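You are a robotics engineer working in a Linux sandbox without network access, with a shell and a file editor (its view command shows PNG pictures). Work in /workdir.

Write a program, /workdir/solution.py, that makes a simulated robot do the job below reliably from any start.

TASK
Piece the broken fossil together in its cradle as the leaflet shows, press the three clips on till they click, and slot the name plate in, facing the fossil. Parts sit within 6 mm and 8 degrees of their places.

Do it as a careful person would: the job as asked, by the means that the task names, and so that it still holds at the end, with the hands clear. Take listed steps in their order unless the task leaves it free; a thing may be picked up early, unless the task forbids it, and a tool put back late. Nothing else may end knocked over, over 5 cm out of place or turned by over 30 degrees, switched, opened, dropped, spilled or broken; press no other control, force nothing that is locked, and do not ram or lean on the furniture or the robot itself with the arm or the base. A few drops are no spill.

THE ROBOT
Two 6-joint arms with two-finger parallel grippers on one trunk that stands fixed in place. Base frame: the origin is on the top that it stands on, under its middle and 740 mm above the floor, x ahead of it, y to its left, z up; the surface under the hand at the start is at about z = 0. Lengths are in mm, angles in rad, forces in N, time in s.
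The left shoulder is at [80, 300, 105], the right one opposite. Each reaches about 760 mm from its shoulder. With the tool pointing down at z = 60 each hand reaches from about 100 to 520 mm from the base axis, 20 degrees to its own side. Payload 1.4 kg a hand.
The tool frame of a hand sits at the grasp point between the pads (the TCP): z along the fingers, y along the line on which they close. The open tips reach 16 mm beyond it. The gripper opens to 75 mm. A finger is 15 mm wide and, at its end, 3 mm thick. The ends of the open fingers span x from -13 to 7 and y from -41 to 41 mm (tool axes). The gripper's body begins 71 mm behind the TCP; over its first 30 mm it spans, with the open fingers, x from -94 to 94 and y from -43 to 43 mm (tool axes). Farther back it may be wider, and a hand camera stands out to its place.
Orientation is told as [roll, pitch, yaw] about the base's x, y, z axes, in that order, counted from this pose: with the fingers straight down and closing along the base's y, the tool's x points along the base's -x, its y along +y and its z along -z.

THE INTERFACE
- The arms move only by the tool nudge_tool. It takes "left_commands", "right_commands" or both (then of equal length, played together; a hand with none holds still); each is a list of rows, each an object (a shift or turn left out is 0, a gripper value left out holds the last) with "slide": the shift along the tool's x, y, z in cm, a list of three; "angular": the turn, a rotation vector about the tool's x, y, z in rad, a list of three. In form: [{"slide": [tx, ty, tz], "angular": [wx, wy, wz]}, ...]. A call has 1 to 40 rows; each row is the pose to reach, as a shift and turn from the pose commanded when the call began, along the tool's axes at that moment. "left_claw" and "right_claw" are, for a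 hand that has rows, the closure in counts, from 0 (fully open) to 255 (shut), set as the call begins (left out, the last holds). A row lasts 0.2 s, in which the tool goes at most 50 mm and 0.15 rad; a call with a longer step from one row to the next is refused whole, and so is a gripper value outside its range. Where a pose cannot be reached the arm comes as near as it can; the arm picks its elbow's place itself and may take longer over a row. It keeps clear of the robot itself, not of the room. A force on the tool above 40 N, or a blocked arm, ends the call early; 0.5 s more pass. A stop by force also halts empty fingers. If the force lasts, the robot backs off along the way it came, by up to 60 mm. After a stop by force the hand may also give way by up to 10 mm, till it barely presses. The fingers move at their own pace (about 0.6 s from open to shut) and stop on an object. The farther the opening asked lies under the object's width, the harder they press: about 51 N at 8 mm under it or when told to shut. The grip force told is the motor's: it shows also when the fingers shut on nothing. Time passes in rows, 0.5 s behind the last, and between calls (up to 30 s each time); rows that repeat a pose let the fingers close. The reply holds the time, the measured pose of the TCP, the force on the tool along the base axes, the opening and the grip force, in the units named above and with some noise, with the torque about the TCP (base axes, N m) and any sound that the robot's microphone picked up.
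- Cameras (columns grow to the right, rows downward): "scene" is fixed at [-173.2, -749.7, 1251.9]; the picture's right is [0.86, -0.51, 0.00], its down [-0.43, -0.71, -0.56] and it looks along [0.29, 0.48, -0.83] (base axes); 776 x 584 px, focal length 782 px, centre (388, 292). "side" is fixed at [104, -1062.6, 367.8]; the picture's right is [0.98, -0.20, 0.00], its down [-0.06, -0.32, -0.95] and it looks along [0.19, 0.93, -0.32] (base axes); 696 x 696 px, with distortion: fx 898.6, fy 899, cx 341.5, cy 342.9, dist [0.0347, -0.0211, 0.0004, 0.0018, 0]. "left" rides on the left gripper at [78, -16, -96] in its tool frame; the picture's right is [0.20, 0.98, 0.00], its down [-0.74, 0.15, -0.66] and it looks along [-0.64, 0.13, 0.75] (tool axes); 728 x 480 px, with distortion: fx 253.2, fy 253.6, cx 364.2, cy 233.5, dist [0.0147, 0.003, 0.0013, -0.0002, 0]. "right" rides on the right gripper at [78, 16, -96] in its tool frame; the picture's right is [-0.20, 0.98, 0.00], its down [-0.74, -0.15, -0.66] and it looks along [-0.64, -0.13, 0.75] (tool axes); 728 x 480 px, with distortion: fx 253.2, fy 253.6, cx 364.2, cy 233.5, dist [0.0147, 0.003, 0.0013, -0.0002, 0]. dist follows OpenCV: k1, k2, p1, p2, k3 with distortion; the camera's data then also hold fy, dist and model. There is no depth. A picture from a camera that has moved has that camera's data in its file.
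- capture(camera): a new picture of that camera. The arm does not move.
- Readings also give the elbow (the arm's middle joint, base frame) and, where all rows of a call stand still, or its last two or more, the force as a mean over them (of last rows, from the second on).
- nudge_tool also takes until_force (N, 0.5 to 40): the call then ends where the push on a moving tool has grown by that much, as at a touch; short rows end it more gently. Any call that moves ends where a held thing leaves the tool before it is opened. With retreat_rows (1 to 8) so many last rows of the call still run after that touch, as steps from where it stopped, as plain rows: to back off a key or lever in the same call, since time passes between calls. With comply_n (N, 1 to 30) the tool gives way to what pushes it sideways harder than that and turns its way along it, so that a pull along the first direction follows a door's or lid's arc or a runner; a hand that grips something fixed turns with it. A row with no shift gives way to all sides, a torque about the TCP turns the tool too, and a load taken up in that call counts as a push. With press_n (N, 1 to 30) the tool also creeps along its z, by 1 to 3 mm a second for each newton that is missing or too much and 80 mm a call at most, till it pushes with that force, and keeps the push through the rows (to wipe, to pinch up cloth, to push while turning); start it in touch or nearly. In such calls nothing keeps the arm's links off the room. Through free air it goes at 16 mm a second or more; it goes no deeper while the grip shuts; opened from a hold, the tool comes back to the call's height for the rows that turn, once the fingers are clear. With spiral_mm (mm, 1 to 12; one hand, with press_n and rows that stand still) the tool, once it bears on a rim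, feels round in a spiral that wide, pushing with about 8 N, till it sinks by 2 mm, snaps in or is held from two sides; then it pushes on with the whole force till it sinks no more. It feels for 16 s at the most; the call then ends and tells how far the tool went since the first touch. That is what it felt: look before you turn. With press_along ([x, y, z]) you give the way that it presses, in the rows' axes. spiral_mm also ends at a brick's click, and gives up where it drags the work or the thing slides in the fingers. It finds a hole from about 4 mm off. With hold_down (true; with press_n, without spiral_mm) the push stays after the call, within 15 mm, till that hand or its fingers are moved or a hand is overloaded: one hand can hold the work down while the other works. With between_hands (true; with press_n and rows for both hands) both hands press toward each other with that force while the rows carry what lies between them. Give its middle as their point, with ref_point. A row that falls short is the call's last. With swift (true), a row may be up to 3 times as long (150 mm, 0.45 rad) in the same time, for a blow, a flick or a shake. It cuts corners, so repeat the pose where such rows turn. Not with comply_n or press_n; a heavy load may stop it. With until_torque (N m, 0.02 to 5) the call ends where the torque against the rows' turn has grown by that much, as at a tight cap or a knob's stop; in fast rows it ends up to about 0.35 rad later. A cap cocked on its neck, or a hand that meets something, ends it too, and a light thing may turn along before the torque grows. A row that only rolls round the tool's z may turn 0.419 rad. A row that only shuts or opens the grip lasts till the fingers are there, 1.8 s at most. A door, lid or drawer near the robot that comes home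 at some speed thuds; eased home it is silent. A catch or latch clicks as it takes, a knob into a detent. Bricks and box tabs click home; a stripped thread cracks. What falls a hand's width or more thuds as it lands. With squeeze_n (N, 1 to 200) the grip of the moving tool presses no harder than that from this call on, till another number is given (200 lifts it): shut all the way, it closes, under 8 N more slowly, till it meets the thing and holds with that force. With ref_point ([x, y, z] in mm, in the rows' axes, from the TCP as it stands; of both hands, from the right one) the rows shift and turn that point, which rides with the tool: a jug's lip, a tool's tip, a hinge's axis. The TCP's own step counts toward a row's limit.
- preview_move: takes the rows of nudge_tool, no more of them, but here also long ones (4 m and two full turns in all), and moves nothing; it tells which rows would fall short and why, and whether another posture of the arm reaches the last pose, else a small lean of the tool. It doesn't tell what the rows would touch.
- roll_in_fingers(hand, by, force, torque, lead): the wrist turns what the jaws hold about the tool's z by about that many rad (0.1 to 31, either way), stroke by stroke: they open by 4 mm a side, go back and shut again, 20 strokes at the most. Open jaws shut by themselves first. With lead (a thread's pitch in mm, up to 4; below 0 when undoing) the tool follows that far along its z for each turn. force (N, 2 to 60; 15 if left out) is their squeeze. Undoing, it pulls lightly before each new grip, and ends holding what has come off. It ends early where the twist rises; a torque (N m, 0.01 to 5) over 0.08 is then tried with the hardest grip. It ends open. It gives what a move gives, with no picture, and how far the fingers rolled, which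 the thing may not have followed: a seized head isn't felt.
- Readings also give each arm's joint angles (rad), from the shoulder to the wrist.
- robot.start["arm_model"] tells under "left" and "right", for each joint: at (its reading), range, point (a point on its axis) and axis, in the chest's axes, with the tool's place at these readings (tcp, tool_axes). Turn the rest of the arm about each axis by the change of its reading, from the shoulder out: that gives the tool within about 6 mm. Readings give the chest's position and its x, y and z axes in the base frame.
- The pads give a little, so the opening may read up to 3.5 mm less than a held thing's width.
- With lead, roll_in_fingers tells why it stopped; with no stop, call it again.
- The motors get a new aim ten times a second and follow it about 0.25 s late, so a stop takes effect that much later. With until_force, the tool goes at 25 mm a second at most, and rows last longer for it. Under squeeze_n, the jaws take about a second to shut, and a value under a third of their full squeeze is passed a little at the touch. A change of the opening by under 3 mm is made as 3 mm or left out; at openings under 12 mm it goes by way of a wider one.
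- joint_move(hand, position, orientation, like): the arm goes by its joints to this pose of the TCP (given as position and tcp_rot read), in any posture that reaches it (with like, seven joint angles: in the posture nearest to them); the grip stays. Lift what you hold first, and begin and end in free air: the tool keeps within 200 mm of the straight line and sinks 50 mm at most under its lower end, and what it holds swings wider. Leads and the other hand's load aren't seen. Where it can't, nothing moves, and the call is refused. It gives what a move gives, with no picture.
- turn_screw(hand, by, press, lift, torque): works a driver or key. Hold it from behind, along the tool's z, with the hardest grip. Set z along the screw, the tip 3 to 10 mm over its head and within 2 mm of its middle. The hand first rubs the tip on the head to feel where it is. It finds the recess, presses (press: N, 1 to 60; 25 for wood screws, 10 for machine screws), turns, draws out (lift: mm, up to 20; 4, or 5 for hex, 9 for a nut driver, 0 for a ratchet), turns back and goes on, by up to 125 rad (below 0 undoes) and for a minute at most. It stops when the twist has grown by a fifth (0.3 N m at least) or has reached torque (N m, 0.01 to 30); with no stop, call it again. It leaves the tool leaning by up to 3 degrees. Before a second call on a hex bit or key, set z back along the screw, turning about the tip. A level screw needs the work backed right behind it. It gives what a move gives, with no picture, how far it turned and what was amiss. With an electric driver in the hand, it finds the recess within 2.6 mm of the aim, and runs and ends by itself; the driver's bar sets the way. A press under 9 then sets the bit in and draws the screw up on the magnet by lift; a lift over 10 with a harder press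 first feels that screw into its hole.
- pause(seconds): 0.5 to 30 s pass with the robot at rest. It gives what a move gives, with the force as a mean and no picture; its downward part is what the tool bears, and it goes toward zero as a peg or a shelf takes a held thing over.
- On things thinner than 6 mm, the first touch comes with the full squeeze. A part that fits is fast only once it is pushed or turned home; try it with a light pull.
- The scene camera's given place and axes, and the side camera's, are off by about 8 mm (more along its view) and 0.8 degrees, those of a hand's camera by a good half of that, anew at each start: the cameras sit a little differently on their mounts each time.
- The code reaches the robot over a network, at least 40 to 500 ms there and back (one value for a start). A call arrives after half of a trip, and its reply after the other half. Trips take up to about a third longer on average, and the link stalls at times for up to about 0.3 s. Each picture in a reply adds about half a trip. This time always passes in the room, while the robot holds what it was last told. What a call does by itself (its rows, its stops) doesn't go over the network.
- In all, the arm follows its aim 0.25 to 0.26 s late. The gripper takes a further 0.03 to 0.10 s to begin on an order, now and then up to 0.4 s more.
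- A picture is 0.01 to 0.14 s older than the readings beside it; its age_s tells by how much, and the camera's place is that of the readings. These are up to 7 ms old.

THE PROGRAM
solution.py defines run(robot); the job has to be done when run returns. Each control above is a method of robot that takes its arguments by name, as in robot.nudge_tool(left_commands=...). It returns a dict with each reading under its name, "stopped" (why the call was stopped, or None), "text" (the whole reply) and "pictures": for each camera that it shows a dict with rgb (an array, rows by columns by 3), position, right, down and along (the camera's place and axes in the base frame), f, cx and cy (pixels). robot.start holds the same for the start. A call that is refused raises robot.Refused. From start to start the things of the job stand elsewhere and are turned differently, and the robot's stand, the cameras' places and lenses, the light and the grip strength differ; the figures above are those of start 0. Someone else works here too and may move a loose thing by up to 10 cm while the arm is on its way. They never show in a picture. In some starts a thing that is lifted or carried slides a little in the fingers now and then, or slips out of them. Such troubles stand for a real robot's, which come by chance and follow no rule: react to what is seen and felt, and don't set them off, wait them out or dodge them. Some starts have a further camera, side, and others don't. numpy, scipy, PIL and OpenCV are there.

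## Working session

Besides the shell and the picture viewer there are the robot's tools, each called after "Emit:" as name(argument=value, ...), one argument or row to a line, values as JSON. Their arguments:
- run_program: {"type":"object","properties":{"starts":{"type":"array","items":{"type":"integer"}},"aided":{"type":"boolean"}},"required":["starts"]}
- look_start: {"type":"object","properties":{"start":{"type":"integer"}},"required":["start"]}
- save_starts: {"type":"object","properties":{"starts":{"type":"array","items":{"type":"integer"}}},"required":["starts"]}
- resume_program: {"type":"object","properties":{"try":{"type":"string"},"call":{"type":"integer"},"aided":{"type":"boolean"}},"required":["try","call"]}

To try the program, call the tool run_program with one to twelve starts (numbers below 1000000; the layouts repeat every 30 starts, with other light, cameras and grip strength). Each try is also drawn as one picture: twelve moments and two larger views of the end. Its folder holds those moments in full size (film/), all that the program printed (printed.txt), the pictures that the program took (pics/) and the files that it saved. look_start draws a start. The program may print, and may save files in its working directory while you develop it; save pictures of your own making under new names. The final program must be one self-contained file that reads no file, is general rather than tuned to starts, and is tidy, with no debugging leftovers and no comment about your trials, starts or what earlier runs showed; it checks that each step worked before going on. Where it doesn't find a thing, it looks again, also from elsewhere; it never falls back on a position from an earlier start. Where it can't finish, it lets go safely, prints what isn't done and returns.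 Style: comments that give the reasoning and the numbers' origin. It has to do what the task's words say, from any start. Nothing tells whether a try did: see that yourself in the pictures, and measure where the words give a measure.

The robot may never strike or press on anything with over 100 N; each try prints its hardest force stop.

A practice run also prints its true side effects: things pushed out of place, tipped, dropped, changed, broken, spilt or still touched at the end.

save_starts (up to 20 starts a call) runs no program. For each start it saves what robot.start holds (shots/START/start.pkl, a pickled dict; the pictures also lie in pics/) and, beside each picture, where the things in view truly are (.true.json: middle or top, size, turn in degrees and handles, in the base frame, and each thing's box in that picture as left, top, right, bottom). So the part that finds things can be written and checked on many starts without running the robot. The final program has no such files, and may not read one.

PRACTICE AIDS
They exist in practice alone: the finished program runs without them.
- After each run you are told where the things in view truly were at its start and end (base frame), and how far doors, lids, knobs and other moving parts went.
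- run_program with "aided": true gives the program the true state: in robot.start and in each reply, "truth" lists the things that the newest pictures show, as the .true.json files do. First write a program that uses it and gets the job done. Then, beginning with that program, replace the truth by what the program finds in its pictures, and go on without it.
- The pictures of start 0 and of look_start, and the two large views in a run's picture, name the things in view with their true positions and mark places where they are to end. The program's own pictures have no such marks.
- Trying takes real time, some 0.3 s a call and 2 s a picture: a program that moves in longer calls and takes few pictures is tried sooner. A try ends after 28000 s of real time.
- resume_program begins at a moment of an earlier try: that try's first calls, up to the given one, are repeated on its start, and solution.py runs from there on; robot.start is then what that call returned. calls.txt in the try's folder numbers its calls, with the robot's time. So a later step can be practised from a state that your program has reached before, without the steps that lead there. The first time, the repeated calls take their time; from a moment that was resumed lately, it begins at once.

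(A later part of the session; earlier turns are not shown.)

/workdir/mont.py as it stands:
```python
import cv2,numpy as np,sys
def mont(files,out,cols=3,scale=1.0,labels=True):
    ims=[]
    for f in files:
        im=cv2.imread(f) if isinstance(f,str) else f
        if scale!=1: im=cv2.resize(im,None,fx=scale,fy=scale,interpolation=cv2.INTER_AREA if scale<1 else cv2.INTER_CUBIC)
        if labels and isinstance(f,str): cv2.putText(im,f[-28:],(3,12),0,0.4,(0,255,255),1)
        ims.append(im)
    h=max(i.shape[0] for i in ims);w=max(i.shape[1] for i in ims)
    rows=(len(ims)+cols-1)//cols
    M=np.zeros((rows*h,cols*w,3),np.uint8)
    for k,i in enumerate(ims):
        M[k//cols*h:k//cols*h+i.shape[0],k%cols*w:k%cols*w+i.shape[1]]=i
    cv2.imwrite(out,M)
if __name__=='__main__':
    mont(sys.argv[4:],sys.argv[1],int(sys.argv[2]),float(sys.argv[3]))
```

View /workdir/v/a.png

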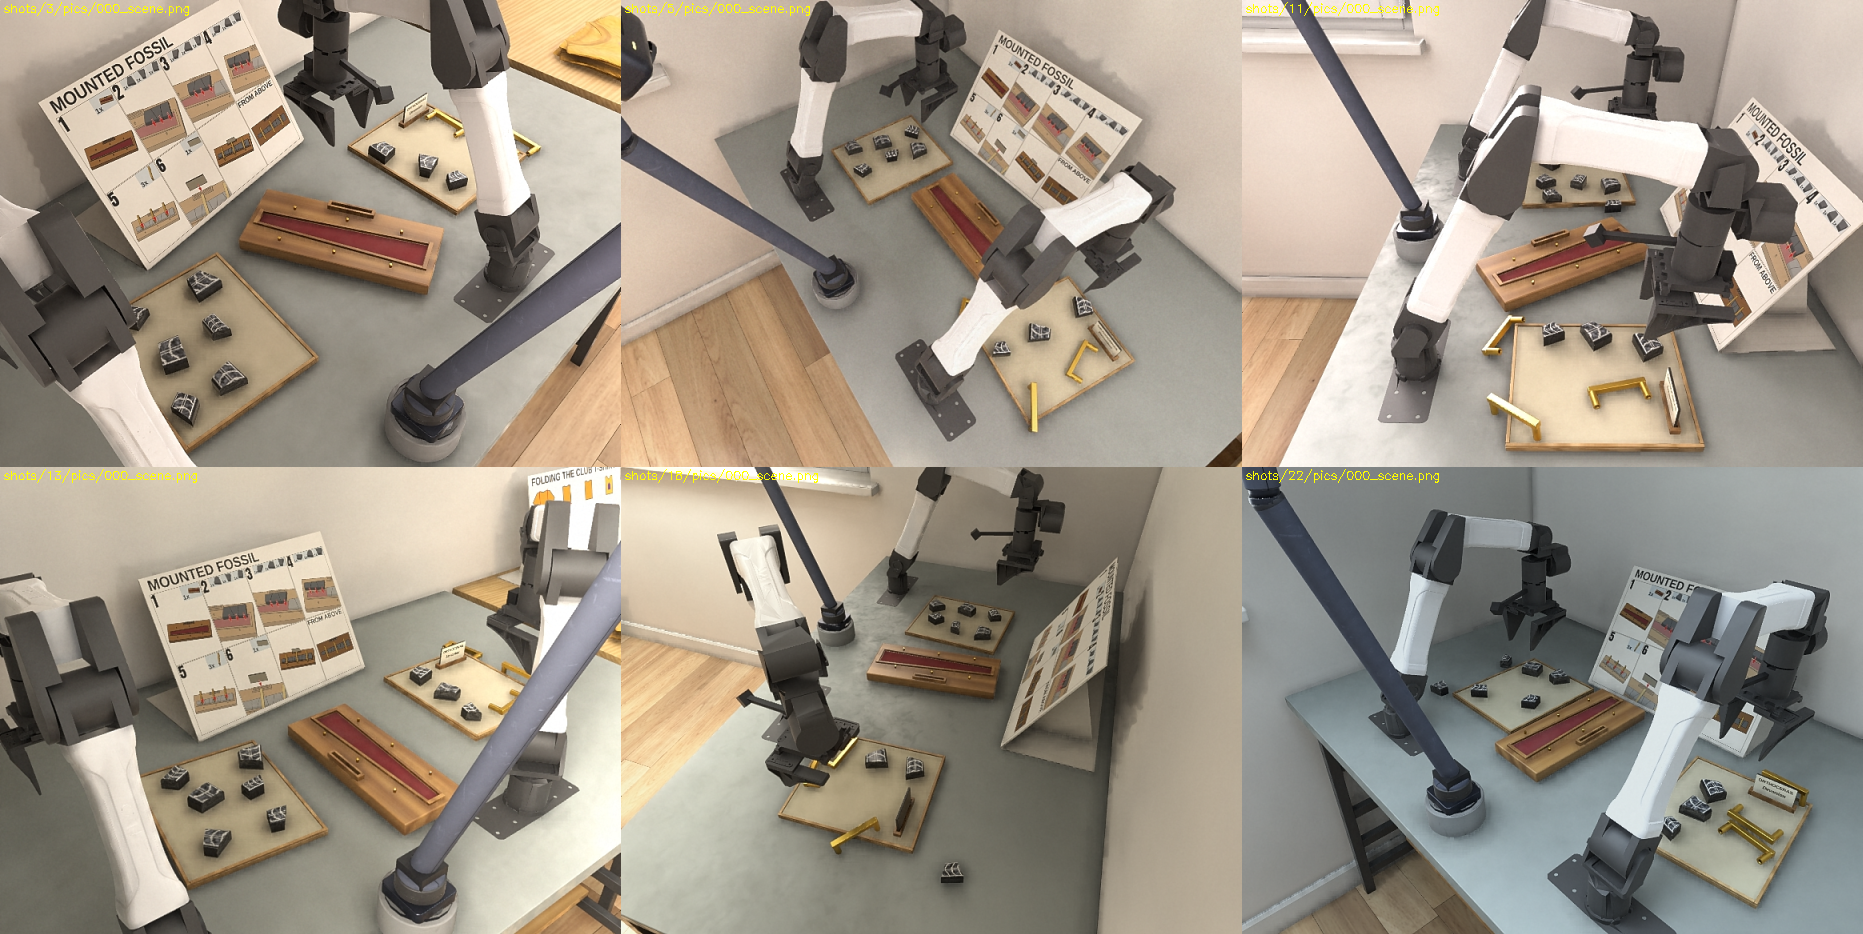

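```bash
cd /workdir && cat > tab2.py <<'E'
import json,glob,pickle,os
for s in range(30):
    th={}
    for f in sorted(glob.glob(f'shots/{s}/pics/*.true.json')):
        for t in json.load(open(f))['things']:
            th[(t['name'],tuple(t['centre']))]=t
    print('==',s,end=' ')
    for t in th.values():
        if t['name']=='fossil piece': print('%dx%d@%d,%d%s'%(t['size'][0],t['size'][1],t['centre'][0],t['centre'][1],'' if t['centre'][2]==20 and t['tilt']==0 else '(z%d t%d)'%(t['centre'][2],t['tilt'])),end=' ')
        elif t['name'] not in ('bridge clip','name plate','fossil cradle','clip board','shard board'): print(t)
    print([t['size'] for t in th.values() if t['name'] in('fossil cradle',)])
E
python3 tab2.py; python3 -c "
import cv2,numpy as np
im=cv2.imread('shots/3/pics/000_scene.png')
src=np.float32([[48,127],[255,-2],[381,170],[184,336]])
H=cv2.getPerspectiveTransform(src,np.float32([[0,0],[1400,0],[1400,1000],[0,1000]]))
cv2.imwrite('v/a.png',cv2.warpPerspective(im,H,(1400,1000),flags=cv2.INTER_CUBIC))
"
```

```text
== 0 38x26@391,243 37x28@255,-306 40x31@325,244 36x34@288,159 44x37@419,-310 37x40@230,277 45x43@376,146 37x45@328,-389 34x48@337,303 [[316.0, 132.0, 35.0]]
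== 1 38x26@308,198 37x28@234,-334 40x31@409,276 36x34@240,182 44x37@428,-297 37x40@223,265 45x43@426,197(z21 t3) 37x45@304,-356 34x48@328,281 [[316.0, 132.0, 35.0]]
== 2 38x26@409,151 37x28@250,-350 40x31@389,225 36x34@336,105 44x37@431,-372 37x40@227,150 45x43@417,86 37x45@334,-365 34x48@324,206 [[316.0, 132.0, 35.0]]
== 3 38x26@305,93 37x28@242,-414 40x31@412,165 36x34@237,206 44x37@388,-389 37x40@229,137 45x43@385,54 37x45@305,-411 34x48@317,165 [[316.0, 132.0, 35.0]]
== 4 38x26@308,315 37x28@332,-264 40x31@380,442 36x34@235,330 44x37@411,-178 37x40@253,415 45x43@402,330 37x45@331,-199 34x48@314,420 [[316.0, 132.0, 35.0]]
== 5 38x26@303,265 37x28@213,-315 40x31@398,311 36x34@211,265 44x37@419,-342 37x40@226,349 45x43@373,244 37x45@299,-337 34x48@305,326 [[316.0, 132.0, 35.0]]
== 6 38x26@221,205 37x28@197,-457(z11 t0) 40x31@364,296 36x34@236,265 44x37@433,-274 37x40@258,350 45x43@397,197(z21 t3) 37x45@308,-286 34x48@307,226 [[316.0, 132.0, 35.0]]
== 7 38x26@275,252 37x28@234,-357 40x31@437,246 36x34@258,117 44x37@412,-371 37x40@222,270 45x43@411,133 37x45@330,-375 34x48@343,220 [[316.0, 132.0, 35.0]]
== 8 38x26@135,130(z16 t28) 37x28@202,-382 40x31@329,197 36x34@198,112 44x37@354,-346 37x40@135,242(z11 t0) 45x43@324,89 37x45@283,-374 34x48@211,222 [[316.0, 132.0, 35.0]]
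== 9 38x26@342,136 37x28@486,-481(z11 t0) 40x31@429,262 36x34@247,172 44x37@423,-353 37x40@275,233 45x43@424,130 37x45@311,-389 34x48@340,229 [[316.0, 132.0, 35.0]]
== 10 38x26@403,204 37x28@223,-447 40x31@341,236 36x34@235,77 44x37@404,-371 37x40@226,199 45x43@324,75(z21 t3) 37x45@305,-368 34x48@340,169 [[316.0, 132.0, 35.0]]
== 11 38x26@398,151(z11 t0) 37x28@263,-248 40x31@326,243 36x34@262,172 44x37@416,-270 37x40@245,240 45x43@402,226 37x45@334,-248 34x48@256,341 [[316.0, 132.0, 35.0]]
== 12 38x26@321,227 37x28@236,-262 40x31@404,328 36x34@217,223 44x37@401,-285 37x40@218,357 45x43@383,257 37x45@301,-287 34x48@323,330 [[316.0, 132.0, 35.0]]
== 13 38x26@323,39 37x28@269,-403 40x31@415,132 36x34@241,49 44x37@427,-423 37x40@253,150 45x43@391,5(z21 t3) 37x45@345,-420 34x48@345,114 [[316.0, 132.0, 35.0]]
== 14 38x26@307,66 37x28@336,-493 40x31@406,189 36x34@238,37 44x37@436,-449 37x40@224,182 45x43@391,78 37x45@342,-440 34x48@315,189 [[316.0, 132.0, 35.0]]
== 15 38x26@246,178 37x28@239,-355 40x31@390,226 36x34@239,102 44x37@416,-319 37x40@218,238 45x43@310,258 37x45@334,-335 34x48@321,161 [[316.0, 132.0, 35.0]]
== 16 38x26@328,207 37x28@263,-264 40x31@281,269 36x34@263,196 44x37@410,-301 37x40@234,336 45x43@415,180 37x45@326,-312 34x48@343,280 [[316.0, 132.0, 35.0]]
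== 17 38x26@321,222 37x28@265,-246 40x31@394,318 36x34@236,243 44x37@408,-278 37x40@226,354 45x43@402,198 37x45@326,-272 34x48@314,303 [[316.0, 132.0, 35.0]]
== 18 38x26@309,120 37x28@513,-558(z11 t0) 40x31@395,220 36x34@242,149 44x37@381,-380 37x40@221,213 45x43@390,118 37x45@299,-384 34x48@314,224 [[316.0, 132.0, 35.0]]
== 19 38x26@339,111 37x28@230,-420 40x31@401,238 36x34@236,82 44x37@412,-406 37x40@253,210 45x43@420,115 37x45@300,-471 34x48@335,214 [[316.0, 132.0, 35.0]]
== 20 38x26@317,119 37x28@233,-382 40x31@433,193 36x34@243,125 44x37@411,-378 37x40@278,209 45x43@410,109 37x45@292,-373 34x48@358,201 [[316.0, 132.0, 35.0]]
== 21 38x26@325,115 37x28@261,-376 40x31@400,223 36x34@243,125 44x37@435,-353(z21 t3) 37x40@244,241 45x43@404,81 37x45@316,-361 34x48@337,218 [[316.0, 132.0, 35.0]]
== 22 38x26@411,379(z11 t0) 37x28@233,-280 40x31@263,289 36x34@318,171 44x37@361,-280 37x40@208,377(z11 t0) 45x43@441,209 37x45@296,-286 34x48@420,285 [[316.0, 132.0, 35.0]]
== 23 38x26@296,146 37x28@243,-400 40x31@395,228 36x34@227,128 44x37@429,-361 37x40@218,205 45x43@404,136 37x45@371,-467 34x48@300,211 [[316.0, 132.0, 35.0]]
== 24 38x26@325,109 37x28@482,-560(z11 t0) 40x31@358,266 36x34@217,143 44x37@411,-378 37x40@401,193 45x43@397,109 37x45@288,-423 34x48@319,168 [[316.0, 132.0, 35.0]]
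== 25 38x26@323,114 37x28@233,-410 40x31@392,226 36x34@215,138 44x37@419,-398 37x40@230,207 45x43@417,139 37x45@305,-466 34x48@324,229 [[316.0, 132.0, 35.0]]
== 26 38x26@317,183 37x28@257,-251 40x31@407,289 36x34@256,198 44x37@412,-274 37x40@248,314 45x43@403,199 37x45@330,-271 34x48@320,332 [[316.0, 132.0, 35.0]]
== 27 38x26@330,29 37x28@393,-543 40x31@472,246(z11 t0) 36x34@248,62 44x37@246,-453 37x40@281,195 45x43@420,50 37x45@318,-566 34x48@433,163(z21 t2) [[316.0, 132.0, 35.0]]
== 28 38x26@316,323 37x28@290,-268 40x31@384,436 36x34@253,349 44x37@388,-165 37x40@221,415 45x43@403,357 37x45@308,-190 34x48@311,410 [[316.0, 132.0, 35.0]]
== 29 38x26@341,177 37x28@236,-297 40x31@429,311 36x34@265,207 44x37@407,-275 37x40@251,300 45x43@429,209 37x45@307,-291 34x48@347,311 [[316.0, 132.0, 35.0]]
```

View /workdir/v/a.png

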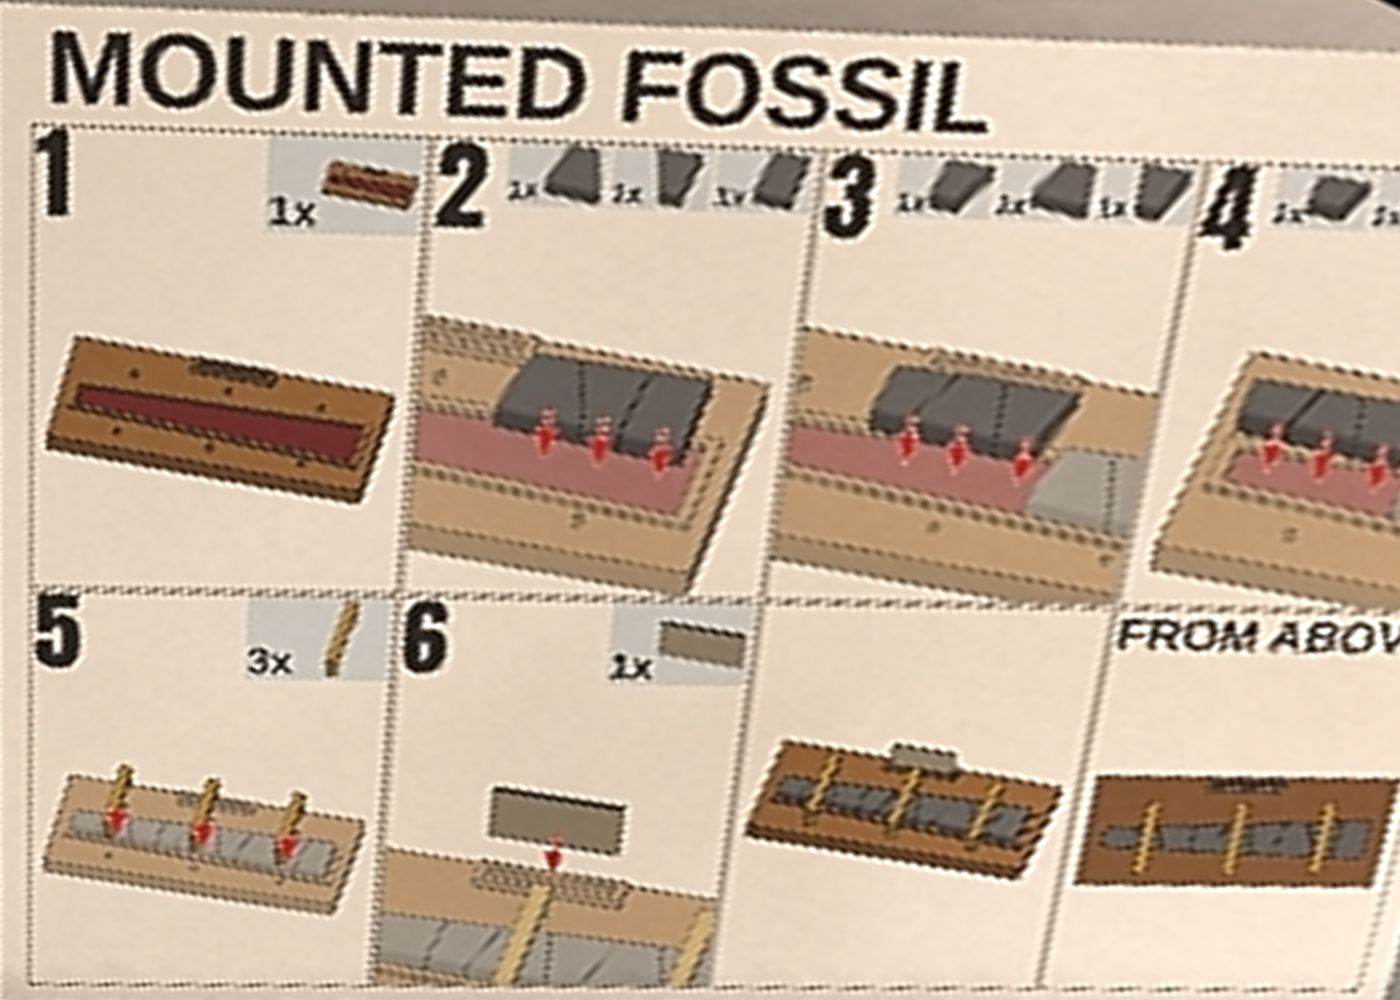

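```bash
cd /workdir && cat > solution.py <<'E'
import numpy as np, pickle, time
from scipy.spatial.transform import Rotation as Rot
R0=np.diag([-1.,1,-1])
def rot(rpy): return Rot.from_euler('xyz',rpy).as_matrix()@R0
def run(robot):
    log=[]
    def rec(name,r):
        print('---',name,time.time(),list(r['pictures']) if 'pictures' in r else None); print(r['text']); log.append((name,r)); return r
    print([a for a in dir(robot) if not a.startswith('_')])
    print(robot.start.keys())
    r=rec('up',robot.nudge_tool(left_commands=[{'slide':[0,0,-3]},{'slide':[0,0,-6]}],right_commands=[{'slide':[0,0,-3]},{'slide':[0,0,-6]}]))
    print(r.keys())
    r=rec('cap',robot.capture(camera='right'))
    print(r.keys())
    r=rec('prev',robot.preview_move(right_commands=[{'slide':[10,20,0]},{'slide':[10,50,0]}]))
    r=rec('jm',robot.joint_move(hand='right',position=[340,-80,150],orientation=[0,0,0.3]))
    r=rec('cap',robot.capture(camera='right'))
    r=rec('jm',robot.joint_move(hand='right',position=[300,-60,90],orientation=[0,0.3,0.9]))
    r=rec('cap',robot.capture(camera='right'))
    r=rec('pause',robot.pause(seconds=1))
    r=rec('jm',robot.joint_move(hand='left',position=[330,230,100],orientation=[0,0.3,0]))
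    r=rec('cap',robot.capture(camera='left'))
    r=rec('shut',robot.nudge_tool(left_commands=[{}],left_claw=255))
    r=rec('cap',robot.capture(camera='left'))
    r=rec('cap',robot.capture(camera='scene'))
    pickle.dump(log,open('log.pkl','wb'))
E
```

```text
(no output)
```

Emit:
run_program(
  starts=[0],
  aided=true,
)

```text
start 0: the program crashed; ended at 1 s after 4 calls; force stops 0; side effects: none; picture: runs/004_start0/film.png
truly, at the start (base frame, mm): fossil cradle middle [295.0, -56.0, 18.0], turned -32.0 degrees; fossil piece middle [391.0, 243.0, 20.0], turned -50.0 degrees; fossil piece middle [255.0, -306.0, 20.0], turned -112.0 degrees; fossil piece middle [325.0, 244.0, 20.0], turned -165.0 degrees; fossil piece middle [288.0, 159.0, 20.0], turned 20.0 degrees; fossil piece middle [419.0, -310.0, 20.0], turned -74.0 degrees; fossil piece middle [230.0, 277.0, 20.0], turned -23.0 degrees; fossil piece middle [376.0, 146.0, 20.0], turned 170.0 degrees; fossil piece middle [328.0, -389.0, 20.0], turned -45.0 degrees; fossil piece middle [337.0, 303.0, 20.0], turned -88.0 degrees; name plate middle [429.0, -417.0, 32.0], turned -92.0 degrees; bridge clip middle [220.0, -426.0, 21.0], turned -96.0 degrees; bridge clip middle [403.0, -448.0, 21.0], turned 177.0 degrees; bridge clip middle [310.0, -565.0, 6.0], turned 107.0 degrees; clip board middle [336.0, -364.0, 9.0], turned -92.0 degrees; shard board middle [323.0, 214.0, 6.0], turned -89.0 degrees
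truly, at the end (base frame, mm): fossil cradle middle [295.0, -56.0, 18.0], turned -32.0 degrees; fossil piece middle [391.0, 243.0, 20.0], turned -50.0 degrees; fossil piece middle [255.0, -306.0, 20.0], turned -112.0 degrees; fossil piece middle [325.0, 244.0, 20.0], turned -165.0 degrees; fossil piece middle [288.0, 159.0, 20.0], turned 20.0 degrees; fossil piece middle [419.0, -310.0, 20.0], turned -74.0 degrees; fossil piece middle [230.0, 277.0, 20.0], turned -23.0 degrees; fossil piece middle [376.0, 146.0, 20.0], turned 170.0 degrees; fossil piece middle [328.0, -389.0, 20.0], turned -45.0 degrees; fossil piece middle [337.0, 303.0, 20.0], turned -88.0 degrees; name plate middle [429.0, -417.0, 32.0], turned -92.0 degrees; bridge clip middle [220.0, -426.0, 21.0], turned -96.0 degrees; bridge clip middle [403.0, -448.0, 21.0], turned 177.0 degrees; bridge clip middle [310.0, -565.0, 6.0], turned 107.0 degrees; clip board middle [336.0, -364.0, 9.0], turned -92.0 degrees; shard board middle [323.0, 214.0, 6.0], turned -89.0 degrees
e: [-3.0, 0.9, -1.5]
left_moment: [0.01, -0.06, -0.01]
left_width: 75.1
left_finger_force: 0.0
left_joint angles: [0.01, 0.447, 0.0, 1.22, 1.475, 1.566, 0.009]
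left_elbow: [193.8, 298.9, 343.1]
right_position: [396.5, -296.2, 145.6]
right_tcp_rot: [0.004, 0.026, 0.002]
right_contact_force: [-0.3, -0.6, 0.7]
right_moment: [0.01, 0.03, 0.04]
right_width: 75.1
right_finger_force: 0.1
right_joint angles: [0.009, 0.464, 0.0, 1.175, 1.529, 1.567, 0.007]
right_elbow: [197.9, -298.8, 341.0]
right hand out of reach, approached as far as the arm can: row 1 (row 1: joint 4 at its end (1 is at the shoulder); short by 11.0 mm and 0.0 rad)
left joints allow a turn about the tool's z of: [2.094, -2.094]
right joints allow a turn about the tool's z of: [2.094, -2.094]
chest position: [-0.1, 0.0, 105.1]
chest axes: [[1.0, 0.0, 0.0], [0.0, 1.0, 0.0], [0.0, 0.0, 1.0]]
dict_keys(['stopped', 'text', 'time_s', 'left_position', 'left_tcp_rot', 'left_contact_force', 'left_moment', 'left_width', 'left_finger_force', 'left_joint angles', 'left_elbow', 'right_position', 'right_tcp_rot', 'right_contact_force', 'right_moment', 'right_width', 'right_finger_force', 'right_joint angles', 'right_elbow', 'right hand out of reach, approached as far as the arm can', "left joints allow a turn about the tool's z of", "right joints allow a turn about the tool's z of", 'chest position', 'chest axes', 'truth', 'pictures'])
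--- cap 1798769608.453768 ['right']
taken
dict_keys(['stopped', 'text', 'taken', 'truth', 'pictures'])
--- prev 1798769608.6160858 []
right hand would fall short: row 2 (row 2: joint 4 at its end (1 is at the shoulder); short by 231.0 mm and 0.0 rad; no clear posture reaches the last pose from here; it does with the tool turned by [0.367, -0.367, -0.017] rad about the base axes)
Traceback (most recent call last):
  File "solution.py", line 16, in run
    r=rec('jm',robot.joint_move(hand='right',position=[340,-80,150],orientation=[0,0,0.3]))
               ~~~~~~~~~~~~~~~~^^^^^^^^^^^^^^^^^^^^^^^^^^^^^^^^^^^^^^^^^^^^^^^^^^^^^^^^^^^
Refused: it found no way there; nothing moved
```

```bash
cd /workdir; ls -R runs/004_start0 | head -40; head -30 runs/004_start0/printed.txt; cat runs/004_start0/calls.txt
```

```text
runs/004_start0:
calls.txt
film
film.png
pics
printed.txt
solution.py

runs/004_start0/film:
00_0s.png
01_0s.png
02_0s.png
03_0s.png
04_0s.png
05_0s.png
06_1s.png
07_1s.png
08_1s.png
09_1s.png
10_1s.png
11_1s.png

runs/004_start0/pics:
000_left.json
000_left.png
000_right.json
000_right.png
000_scene.json
000_scene.png
000_side.json
000_side.png
002_right.json
002_right.png
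['Refused', 'start']
dict_keys(['stopped', 'text', 'time_s', 'left_position', 'left_tcp_rot', 'left_contact_force', 'left_moment', 'left_width', 'left_finger_force', 'left_joint angles', 'left_elbow', 'right_position', 'right_tcp_rot', 'right_contact_force', 'right_moment', 'right_width', 'right_finger_force', 'right_joint angles', 'right_elbow', 'chest position', 'chest axes', 'truth', 'pictures', 'arm_model'])
--- up 1798769607.7446928 []
time_s: 0.8
left_position: [399.4, 295.4, 139.1]
left_tcp_rot: [-0.005, 0.002, -0.002]
left_contact_force: [-3.0, 0.9, -1.5]
left_moment: [0.01, -0.06, -0.01]
left_width: 75.1
left_finger_force: 0.0
left_joint angles: [0.01, 0.447, 0.0, 1.22, 1.475, 1.566, 0.009]
left_elbow: [193.8, 298.9, 343.1]
right_position: [396.5, -296.2, 145.6]
right_tcp_rot: [0.004, 0.026, 0.002]
right_contact_force: [-0.3, -0.6, 0.7]
right_moment: [0.01, 0.03, 0.04]
right_width: 75.1
right_finger_force: 0.1
right_joint angles: [0.009, 0.464, 0.0, 1.175, 1.529, 1.567, 0.007]
right_elbow: [197.9, -298.8, 341.0]
right hand out of reach, approached as far as the arm can: row 1 (row 1: joint 4 at its end (1 is at the shoulder); short by 11.0 mm and 0.0 rad)
left joints allow a turn about the tool's z of: [2.094, -2.094]
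right joints allow a turn about the tool's z of: [2.094, -2.094]
chest position: [-0.1, 0.0, 105.1]
chest axes: [[1.0, 0.0, 0.0], [0.0, 1.0, 0.0], [0.0, 0.0, 1.0]]
dict_keys(['stopped', 'text', 'time_s', 'left_position', 'left_tcp_rot', 'left_contact_force', 'left_moment', 'left_width', 'left_finger_force', 'left_joint angles', 'left_elbow', 'right_position', 'right_tcp_rot', 'right_contact_force', 'right_moment', 'right_width', 'right_finger_force', 'right_joint angles', 'right_elbow', 'right hand out of reach, approached as far as the arm can', "left joints allow a turn about the tool's z of", "right joints allow a turn about the tool's z of", 'chest position', 'chest axes', 'truth', 'pictures'])
--- cap 1798769608.453768 ['right']
taken
dict_keys(['stopped', 'text', 'taken', 'truth', 'pictures'])
--- prev 1798769608.6160858 []
1 0.8 s nudge_tool
2 0.9 s capture
3 1.0 s preview_move
```

```bash
cd /workdir && cat > kin0.py <<'E'
import pickle,numpy as np
from scipy.spatial.transform import Rotation as Rot
np.set_printoptions(precision=3,suppress=True,linewidth=160)
for s in (0,1,5):
  d=pickle.load(open(f'shots/{s}/start.pkl','rb'))
  for h in('left','right'):
    m=d['arm_model'][h]
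    at=np.array(m['at']);P=np.array(m['point'],float);A=np.array(m['axis'],float)
    q=np.array([0,0,0,np.pi/2,np.pi/2,np.pi/2,0])
    R=np.eye(3);t=np.zeros(3);out=[]
    for i in range(7):
        if i==2: continue
        a=A[i]/np.linalg.norm(A[i]);r=Rot.from_rotvec(a*(q[i]-at[i])).as_matrix()
        out.append((R@P[i]+t,R@a))
        t=R@(P[i]-r@P[i])+t;R=R@r
    print(s,h,d['chest position'])
    for o in out: print('  ',o[0],o[1])
    print('  tcp',R@m['tcp']+t,(R@np.array(m['tool_axes']).T).T.ravel())
E
python3 kin0.py
```

```text
0 left [-0.1, 0.0, 105.1]
   [ 60.  300.  -40.9] [ 0.  0. -1.]
   [ 80.001 299.954   0.   ] [-0.  1.  0.]
   [ 79.98  300.02  264.076] [-0.  1. -0.]
   [324.995 299.956 324.001] [-0.  1.  0.]
   [364.452 300.053 249.951] [ 1.  0. -0.]
   [324.956 300.043 214.693] [0. 0. 1.]
  tcp [280.969 300.056  83.673] [-1. -0.  0. -0.  1. -0. -0. -0. -1.]
0 right [-0.1, 0.0, 105.1]
   [  60.  -300.   -40.9] [0. 0. 1.]
   [  80.001 -299.929    0.   ] [0. 1. 0.]
   [  80.011 -299.979  263.993] [ 0.  1. -0.]
   [ 324.97  -300.001  324.076] [ 0.  1. -0.]
   [ 364.551 -300.04   250.1  ] [-1.  0. -0.]
   [ 325.05  -300.025  214.713] [ 0.  0. -1.]
  tcp [ 281.055 -300.061   83.712] [-1.  0. -0.  0.  1. -0.  0.  0. -1.]
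1 left [-0.0, 0.1, 104.7]
   [ 60.  300.  -40.9] [ 0.  0. -1.]
   [ 80.001 299.94    0.   ] [-0.  1.  0.]
   [ 79.949 300.023 264.04 ] [-0.  1. -0.]
   [325.023 299.983 323.997] [-0.  1. -0.]
   [364.521 300.051 250.021] [1. 0. 0.]
   [324.992 300.039 214.686] [-0. -0.  1.]
  tcp [281.053 300.037  83.681] [-1. -0. -0. -0.  1.  0.  0.  0. -1.]
1 right [-0.0, 0.1, 104.7]
   [  60.  -300.   -40.9] [0. 0. 1.]
   [  80.001 -299.936    0.   ] [0. 1. 0.]
   [  80.029 -299.939  264.036] [0. 1. 0.]
   [ 325.03  -299.953  324.061] [0. 1. 0.]
   [ 364.487 -300.008  250.021] [-1.  0.  0.]
   [ 324.945 -300.042  214.717] [-0. -0. -1.]
  tcp [ 280.945 -300.033   83.75 ] [-1.  0.  0.  0.  1. -0. -0. -0. -1.]
5 left [-0.1, -0.1, 104.9]
   [ 60.  300.  -40.9] [ 0.  0. -1.]
   [ 80.001 299.95    0.   ] [-0.  1.  0.]
   [ 80.028 299.994 264.076] [-0.  1. -0.]
   [324.963 299.983 324.01 ] [-0.  1.  0.]
   [364.473 299.967 250.047] [ 1.  0. -0.]
   [325.029 299.976 214.685] [ 0. -0.  1.]
  tcp [280.959 299.987  83.697] [-1. -0.  0. -0.  1. -0. -0.  0. -1.]
5 right [-0.1, -0.1, 104.9]
   [  60.  -300.   -40.9] [0. 0. 1.]
   [  80.001 -299.943    0.   ] [-0.  1.  0.]
   [  79.982 -299.994  264.081] [-0.  1.  0.]
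   [ 325.017 -299.996  324.02 ] [-0.  1. -0.]
   [ 364.464 -299.963  250.025] [-1. -0. -0.]
   [ 324.963 -299.964  214.773] [ 0.  0. -1.]
  tcp [ 281.021 -299.991   83.75 ] [-1. -0. -0. -0.  1.  0.  0.  0. -1.]
```

```bash
cd /workdir && mkdir -p dev && cat > dev/base.py <<'E'
import numpy as np, pickle, time, cv2
from scipy.spatial.transform import Rotation
np.set_printoptions(precision=3,suppress=True,linewidth=160)
DOWN=np.diag([-1.,1,-1])
def rx(a): c,s=np.cos(a),np.sin(a); return np.array([[1,0,0],[0,c,-s],[0,s,c]])
def ry(a): c,s=np.cos(a),np.sin(a); return np.array([[c,0,s],[0,1,0],[-s,0,c]])
def rz(a): c,s=np.cos(a),np.sin(a); return np.array([[c,-s,0],[s,c,0],[0,0,1]])
def pose(R=None,t=(0,0,0)):
    T=np.eye(4)
    if R is not None: T[:3,:3]=R
    T[:3,3]=t; return T
def inv(T): return pose(T[:3,:3].T,-T[:3,:3].T@T[:3,3])
def rotvec(R): return Rotation.from_matrix(R).as_rotvec()
def rotmat(v): return Rotation.from_rotvec(v).as_matrix()
def rpy(a): return Rotation.from_euler('xyz',a).as_matrix()@DOWN
def wrap(a): return (a+np.pi)%(2*np.pi)-np.pi
SIDE={'left':1,'right':-1}
UP,FX,FZ,WR=264.,245.,60.,74.
TCPW=np.array([44.,0,166.3])
LO=np.array([-2.58,-1.535,-1.535,-3.106,-1.535,-2.059]);HI=np.array([2.58,2.059,1.483,-0.035,1.535,2.059])
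def canon(h,q):
    s=SIDE[h]; return np.array([-s*q[0],q[1],q[3]-np.pi/2,q[4]-np.pi/2,s*(q[5]-np.pi/2),s*q[6]])
def fk(h,a,links=False):
    R=rz(a[0]);p0=np.array([60,300*SIDE[h],105.])+R@[20,0,0]
    R=R@ry(a[1]);p1=p0+R@[0,0,UP]
    R=R@ry(a[2]);p2=p1+R@[FX,0,FZ]
    R=R@ry(a[3]);p3=p2+R@[0,0,-WR]
    R=R@rx(a[4])@rz(a[5])@DOWN
    T=pose(R,p3+R@TCPW)
    return (T,[p0,p1,p2,p3]) if links else T
def ik(h,T,margin=0.0):
    R=T[:3,:3];w=T[:3,3]-R@TCPW-[60,300*SIDE[h],105.]
    a0=np.arctan2(w[1],w[0]);M=rz(-a0)@R@DOWN
    a4=np.arcsin(np.clip(-M[1,2],-1,1));p=np.arctan2(M[0,2],M[2,2]);a5=np.arctan2(M[1,0],M[1,1])
    x=np.hypot(w[0],w[1])-20+WR*np.sin(p);z=w[2]+WR*np.cos(p)
    F=np.hypot(FX,FZ);d=np.hypot(x,z);c=(UP**2+d*d-F*F)/(2*UP*d)
    if abs(c)>0.995: return None
    a1=np.arctan2(x,z)-np.arccos(c)
    pf=np.arctan2(-(z-UP*np.cos(a1)),x-UP*np.sin(a1))+np.arctan2(FZ,FX)
    a=np.array([a0,a1,pf-a1,p-pf,a4,a5])
    if np.any(a<LO+margin) or np.any(a>HI-margin): return None
    return a
class Bot:
    def __init__(s,robot):
        s.robot=robot;s.r=robot.start;s.log=[];s.cmd={h:s.read(h) for h in SIDE};s.pics=[]
    def read(s,h): return pose(rpy(s.r[h+'_tcp_rot']),s.r[h+'_position'])
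    def q(s,h): return canon(h,s.r[h+'_joint angles'])
    def send(s,h,Ts,claw=None,**kw):
        for i in range(0,len(Ts),40):
            C=inv(s.cmd[h]);rows=[]
            for T in Ts[i:i+40]:
                D=C@T;rows.append({'slide':(D[:3,3]/10).tolist(),'angular':rotvec(D[:3,:3]).tolist()})
            a={h+'_commands':rows}
            if claw is not None: a[h+'_claw']=int(claw)
            s.r=s.robot.nudge_tool(**a,**kw)
            s.cmd[h]=Ts[i:i+40][-1]
            s.log.append(dict(h=h,cmd=s.cmd[h],r={k:v for k,v in s.r.items() if k not in('pictures','truth')},n=len(rows),kw=kw))
            if s.r['stopped'] or 'out of reach' in s.r['text']: print('STOP',s.r['stopped'],[l for l in s.r['text'].split('\n') if 'reach' in l]); return False
        return True
    def jmove(s,h,T,**kw):
        a=ik(h,s.cmd[h]);b=ik(h,T)
        if b is None: print('no ik');return False
        if a is None: a=s.q(h)
        n=1
        while True:
            Ts=[fk(h,a+(b-a)*k/n) for k in range(n+1)]
            if all(np.linalg.norm((inv(A)@B)[:3,3])<40 and np.linalg.norm(rotvec((inv(A)@B)[:3,:3]))<0.13 for A,B in zip(Ts,Ts[1:])): break
            n+=1
        return s.send(h,Ts[1:]+[T],**kw)
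    def line(s,h,T,step=30,hold=1,**kw):
        A=s.cmd[h];v=rotvec(A[:3,:3].T@T[:3,:3]);d=T[:3,3]-A[:3,3]
        n=int(max(np.linalg.norm(d)/step,np.linalg.norm(v)/0.12))+1
        return s.send(h,[pose(A[:3,:3]@rotmat(v*k/n),A[:3,3]+d*k/n) for k in range(1,n+1)]+[T]*hold,**kw)
    def snap(s,h,tag=''):
        r=s.robot.capture(camera=h);p=r['pictures'][h]
        s.pics.append(dict(h=h,tag=tag,pic=p,truth=r.get('truth'),r={k:v for k,v in s.r.items() if k not in('pictures','truth')},cmd=s.cmd.get(h)))
        return p
    def save(s): pickle.dump(dict(log=s.log,pics=s.pics,start=s.robot.start),open('log.pkl','wb'))
E
cat > t1.py <<'E'
import sys;sys.path.insert(0,'dev')
from base import *
d=pickle.load(open('shots/0/start.pkl','rb'))
for h in SIDE:
    T=pose(rpy(d[h+'_tcp_rot']),d[h+'_position']);a=canon(h,d[h+'_joint angles'])
    print(a,ik(h,T),fk(h,a)[:3,3],T[:3,3])
# radial reach by z, yaw, pitch
for z in (20,60,100,140,180):
  for pitch in (0,-0.2,-0.4,-0.7):
    out=[]
    for yaw in (0,1.0,1.57,1.9):
        ok=[r for r in range(50,800,5) if ik('right',pose(ry(pitch)@rz(yaw)@DOWN,[60+r,-300,z]),0.02) is not None]
        out.append((min(ok),max(ok)) if ok else None)
    print(z,pitch,out)
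E
python3 t1.py
```

```text
[-0.007  0.447 -0.222 -0.213 -0.005  0.007] [-0.008  0.446 -0.221 -0.213 -0.005  0.008] [399.336 296.519 107.104] [399.3 296.  107.2]
[ 0.007  0.459 -0.309 -0.117  0.004 -0.007] [ 0.007  0.46  -0.31  -0.115  0.003 -0.007] [ 396.17  -296.707  125.644] [ 396.1 -296.9  125.6]
20 0 [(50, 460), (50, 480), (50, 505), (50, 520)]
20 -0.2 [(50, 510), (50, 530), (50, 555), (50, 570)]
20 -0.4 [(50, 560), (50, 580), (50, 605), (50, 620)]
20 -0.7 [(105, 635), (70, 655), (50, 675), (55, 685)]
60 0 [(50, 440), (50, 460), (50, 480), (50, 495)]
60 -0.2 [(50, 495), (50, 515), (50, 540), (55, 555)]
60 -0.4 [(50, 545), (50, 565), (65, 590), (75, 605)]
60 -0.7 [(80, 625), (90, 645), (100, 665), (110, 680)]
100 0 [(50, 405), (55, 425), (75, 450), (90, 460)]
100 -0.2 [(50, 475), (50, 495), (70, 520), (85, 540)]
100 -0.4 [(50, 530), (65, 550), (80, 575), (95, 590)]
100 -0.7 [(75, 610), (100, 630), (110, 650), (120, 665)]
140 0 [(95, 355), (110, 370), (130, 395), (145, 410)]
140 -0.2 [(70, 445), (85, 465), (100, 495), (115, 510)]
140 -0.4 [(60, 505), (80, 525), (100, 555), (110, 570)]
140 -0.7 [(75, 590), (105, 610), (120, 635), (130, 650)]
180 0 [None, None, None, None]
180 -0.2 [(120, 395), (135, 420), (150, 450), (160, 465)]
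180 -0.4 [(85, 475), (105, 500), (120, 530), (130, 545)]
180 -0.7 [(75, 565), (110, 585), (130, 615), (135, 630)]
```

```bash
cd /workdir && cat > dev/ex1.py <<'E'
def run(robot):
    b=Bot(robot)
    th=robot.start['truth']; th=th['things'] if isinstance(th,dict) else th
    print(type(robot.start['truth']),len(th))
    cr=[t for t in th if t['name']=='fossil cradle'][0]
    C=pose(rz(np.radians(cr['yaw'])),[cr['centre'][0],cr['centre'][1],0])
    def view(h,P,yaw,z,off=35,pitch=0,tag='',zmin=0):
        az=np.arctan2(P[1]-300*SIDE[h],P[0]-60)
        for pt in (pitch,pitch-0.1,pitch-0.2,pitch-0.3,pitch-0.4):
            R=rz(az)@ry(pt)@rz(yaw)@DOWN
            k=(z-P[2])/-R[2,2]
            T=pose(R,np.array(P)-R@[off,0,k])
            if ik(h,T,0.03) is not None: break
        else: print('skip',tag);return
        b.jmove(h,T); b.snap(h,tag)
    def W(p): return (C@np.r_[p,1])[:3]
    h='right'
    for yaw in (-1.5,0,1.5):
        view(h,W([0,0,25]),yaw,120,tag='cradle')
    for yaw in (1.5,0,-1.5):
        for x in (-90,0,80):
            view(h,W([x,0,25]),yaw,75,off=30,tag='cradle')
    for t in th:
        if t['name'] in('fossil piece','bridge clip','name plate') and t['centre'][1]<0:
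            for yaw in ((-1.5,0,1.5) if t['centre'][0]<400 else (-1.,0,1.)):
                view(h,t['centre'],yaw,75,off=30,tag=t['name']+str(t['size'][:2]))
    b.jmove(h,pose(DOWN,[350,-350,120]))
    h='left'
    for t in th:
        if t['name']=='fossil piece' and t['centre'][1]>0:
            for yaw in (-1.5,0,1.5):
                view(h,t['centre'],yaw,55,off=25,tag=t['name']+str(t['size'][:2]))
    b.jmove(h,pose(rz(-0.7)@ry(-0.5)@DOWN,[370,50,150]));b.snap(h,'leaflet')
    b.jmove(h,pose(rz(-0.4)@ry(-0.9)@DOWN,[420,-20,150]));b.snap(h,'leaflet')
    b.save()
E
cat dev/base.py dev/ex1.py > solution.py
```

```text
(no output)
```

Emit:
run_program(
  starts=[0],
  aided=true,
)

```text
start 0: the program ran to its end; ended at 178 s after 107 calls; force stops 0; side effects: none; picture: runs/005_start0/film.png
truly, at the start (base frame, mm): fossil cradle middle [295.0, -56.0, 18.0], turned -32.0 degrees; fossil piece middle [391.0, 243.0, 20.0], turned -50.0 degrees; fossil piece middle [255.0, -306.0, 20.0], turned -112.0 degrees; fossil piece middle [325.0, 244.0, 20.0], turned -165.0 degrees; fossil piece middle [288.0, 159.0, 20.0], turned 20.0 degrees; fossil piece middle [419.0, -310.0, 20.0], turned -74.0 degrees; fossil piece middle [230.0, 277.0, 20.0], turned -23.0 degrees; fossil piece middle [376.0, 146.0, 20.0], turned 170.0 degrees; fossil piece middle [328.0, -389.0, 20.0], turned -45.0 degrees; fossil piece middle [337.0, 303.0, 20.0], turned -88.0 degrees; name plate middle [429.0, -417.0, 32.0], turned -92.0 degrees; bridge clip middle [220.0, -426.0, 21.0], turned -96.0 degrees; bridge clip middle [403.0, -448.0, 21.0], turned 177.0 degrees; bridge clip middle [310.0, -565.0, 6.0], turned 107.0 degrees; clip board middle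 [336.0, -364.0, 9.0], turned -92.0 degrees; shard board middle [323.0, 214.0, 6.0], turned -89.0 degrees
truly, at the end (base frame, mm): fossil cradle middle [295.0, -56.0, 18.0], turned -32.0 degrees; fossil piece middle [391.0, 243.0, 20.0], turned -50.0 degrees; fossil piece middle [255.0, -306.0, 20.0], turned -112.0 degrees; fossil piece middle [325.0, 244.0, 20.0], turned -165.0 degrees; fossil piece middle [288.0, 159.0, 20.0], turned 20.0 degrees; fossil piece middle [419.0, -310.0, 20.0], turned -74.0 degrees; fossil piece middle [230.0, 277.0, 20.0], turned -23.0 degrees; fossil piece middle [376.0, 146.0, 20.0], turned 170.0 degrees; fossil piece middle [328.0, -389.0, 20.0], turned -45.0 degrees; fossil piece middle [337.0, 303.0, 20.0], turned -88.0 degrees; name plate middle [429.0, -417.0, 32.0], turned -92.0 degrees; bridge clip middle [220.0, -426.0, 21.0], turned -96.0 degrees; bridge clip middle [403.0, -448.0, 21.0], turned 177.0 degrees; bridge clip middle [310.0, -565.0, 6.0], turned 107.0 degrees; clip board middle [336.0, -364.0, 9.0], turned -92.0 degrees; fossil leaflet middle [613.0, -203.0, 133.0], turned -95.0 degrees
<class 'list'> 16
```

```bash
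cd /workdir; ls runs/005_start0; cat > t2.py <<'E'
import sys;sys.path.insert(0,'dev')
from base import *
from mont import mont
d=pickle.load(open('runs/005_start0/log.pkl','rb'))
for i,p in enumerate(d['pics']): print(i,p['h'],p['tag'],end=' | ')
ims=[p['pic']['rgb'][:,:,::-1].copy() for p in d['pics']]
mont([ims[i] for i in (0,2,3,4,5,7)],'v/a.png',2,1.25)
print()
for l in d['log'][:25]:
    h=l['h'];a=canon(h,l['r'][h+'_joint angles']);print(h,l['n'],a-ik(h,l['cmd']),np.array(l['r'][h+'_position'])-l['cmd'][:3,3],l['r'][h+'_contact_force'])
E
python3 t2.py
```

```text
calls.txt
film
film.png
log.pkl
pics
printed.txt
solution.py
0 right cradle | 1 right cradle | 2 right cradle | 3 right cradle | 4 right cradle | 5 right cradle | 6 right cradle | 7 right cradle | 8 right cradle | 9 right cradle | 10 right cradle | 11 right cradle | 12 right fossil piece[37.0, 28.0] | 13 right fossil piece[37.0, 28.0] | 14 right fossil piece[37.0, 28.0] | 15 right fossil piece[44.0, 37.0] | 16 right fossil piece[44.0, 37.0] | 17 right fossil piece[44.0, 37.0] | 18 right fossil piece[37.0, 45.0] | 19 right fossil piece[37.0, 45.0] | 20 right fossil piece[37.0, 45.0] | 21 right name plate[70.0, 4.0] | 22 right name plate[70.0, 4.0] | 23 right name plate[70.0, 4.0] | 24 right bridge clip[11.0, 87.0] | 25 right bridge clip[11.0, 87.0] | 26 right bridge clip[11.0, 87.0] | 27 right bridge clip[11.0, 87.0] | 28 right bridge clip[11.0, 87.0] | 29 right bridge clip[11.0, 87.0] | 30 right bridge clip[11.0, 87.0] | 31 right bridge clip[11.0, 87.0] | 32 right bridge clip[11.0, 87.0] | 33 left fossil piece[38.0, 26.0] | 34 left fossil piece[38.0, 26.0] | 35 left fossil piece[38.0, 26.0] | 36 left fossil piece[40.0, 31.0] | 37 left fossil piece[40.0, 31.0] | 38 left fossil piece[40.0, 31.0] | 39 left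 fossil piece[36.0, 34.0] | 40 left fossil piece[36.0, 34.0] | 41 left fossil piece[36.0, 34.0] | 42 left fossil piece[37.0, 40.0] | 43 left fossil piece[37.0, 40.0] | 44 left fossil piece[37.0, 40.0] | 45 left fossil piece[45.0, 43.0] | 46 left fossil piece[45.0, 43.0] | 47 left fossil piece[45.0, 43.0] | 48 left fossil piece[34.0, 48.0] | 49 left fossil piece[34.0, 48.0] | 50 left fossil piece[34.0, 48.0] | 51 left leaflet | 52 left leaflet | 
right 8 [-0.005  0.007 -0.01   0.007  0.002  0.004] [ 1.236 -0.665  0.3  ] [1.8, -0.3, 1.7]
right 13 [-0.005 -0.003  0.002 -0.002  0.004 -0.002] [ 0.921 -1.009  0.9  ] [3.7, 2.7, 2.1]
right 13 [-0.003  0.009 -0.01   0.006  0.002 -0.001] [ 1.029  0.498 -0.7  ] [-0.5, -0.1, 0.2]
right 4 [-0.005  0.004 -0.013  0.009 -0.     0.   ] [1.497 0.543 2.1  ] [0.3, -2.0, -0.7]
right 4 [ 0.    -0.001 -0.002  0.005 -0.002 -0.004] [-0.618 -0.687  0.8  ] [0.0, -1.2, 0.8]
right 4 [ 0.004  0.    -0.002 -0.003 -0.003 -0.004] [0.173 1.608 1.   ] [-1.7, -1.1, 0.4]
right 9 [-0.005 -0.003 -0.002  0.002  0.005  0.003] [ 1.189 -0.346  1.9  ] [0.4, -0.2, -0.9]
right 4 [-0.001 -0.008  0.006 -0.005  0.002  0.002] [ 0.589 -0.108  1.2  ] [-1.0, -0.4, -0.2]
right 4 [-0.002 -0.011  0.012 -0.01  -0.002  0.003] [ 1.184 -0.931  1.3  ] [-1.1, -0.5, 0.3]
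right 9 [-0.004  0.008 -0.008  0.004 -0.     0.006] [ 1.523 -0.157 -0.4  ] [0.1, 0.3, 0.4]
right 4 [-0.001 -0.    -0.005 -0.001 -0.003  0.003] [ 1.874 -0.07   1.1  ] [-0.8, 0.0, 0.5]
right 3 [-0.003 -0.009  0.009 -0.009 -0.     0.003] [ 0.107 -0.572  0.8  ] [-1.7, -1.3, -0.9]
right 9 [ 0.004  0.009 -0.006  0.001 -0.005 -0.008] [ 1.899 -0.624 -0.2  ] [1.4, 0.5, 1.3]
right 13 [-0.004  0.     0.003  0.008  0.002  0.   ] [-2.286 -0.277 -0.4  ] [0.3, -0.4, -0.3]
right 13 [-0.003  0.002 -0.006 -0.001  0.002 -0.004] [1.559 0.055 1.   ] [-1.2, -1.1, -0.6]
right 21 [ 0.001 -0.005  0.002  0.003 -0.002  0.005] [-1.2    0.086  1.5  ] [-2.0, 0.2, -0.5]
right 9 [-0.002 -0.011  0.014 -0.009 -0.    -0.005] [-1.088 -0.365  0.7  ] [-6.1, 0.0, -2.1]
right 9 [ 0.     0.007 -0.002  0.003 -0.    -0.005] [-0.506  0.017 -1.9  ] [1.9, -1.3, 0.6]
right 23 [ 0.005  0.005 -0.003  0.001 -0.002 -0.001] [ 0.917  0.669 -0.7  ] [0.6, -0.8, -0.1]
right 13 [-0.004 -0.001  0.003 -0.005  0.004 -0.002] [ 0.229 -0.745 -0.3  ] [-0.1, 1.1, -0.2]
right 13 [-0.001  0.001 -0.    -0.001  0.005 -0.006] [ 0.055  0.569 -0.4  ] [2.6, -0.3, 1.6]
right 21 [ 0.002 -0.013  0.016 -0.011 -0.002  0.005] [-1.421  0.763  0.9  ] [0.0, 0.7, 0.2]
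right 9 [-0.004  0.001 -0.007  0.001 -0.    -0.   ] [ 0.403 -1.633  0.8  ] [5.8, -2.0, 1.6]
right 9 [-0.002  0.003  0.005 -0.002  0.002 -0.005] [-1.281  0.036 -2.3  ] [2.3, -0.6, 0.3]
right 24 [ 0.003  0.003 -0.005  0.002 -0.003  0.003] [ 0.347 -0.277  0.6  ] [1.1, -1.4, 0.8]
```

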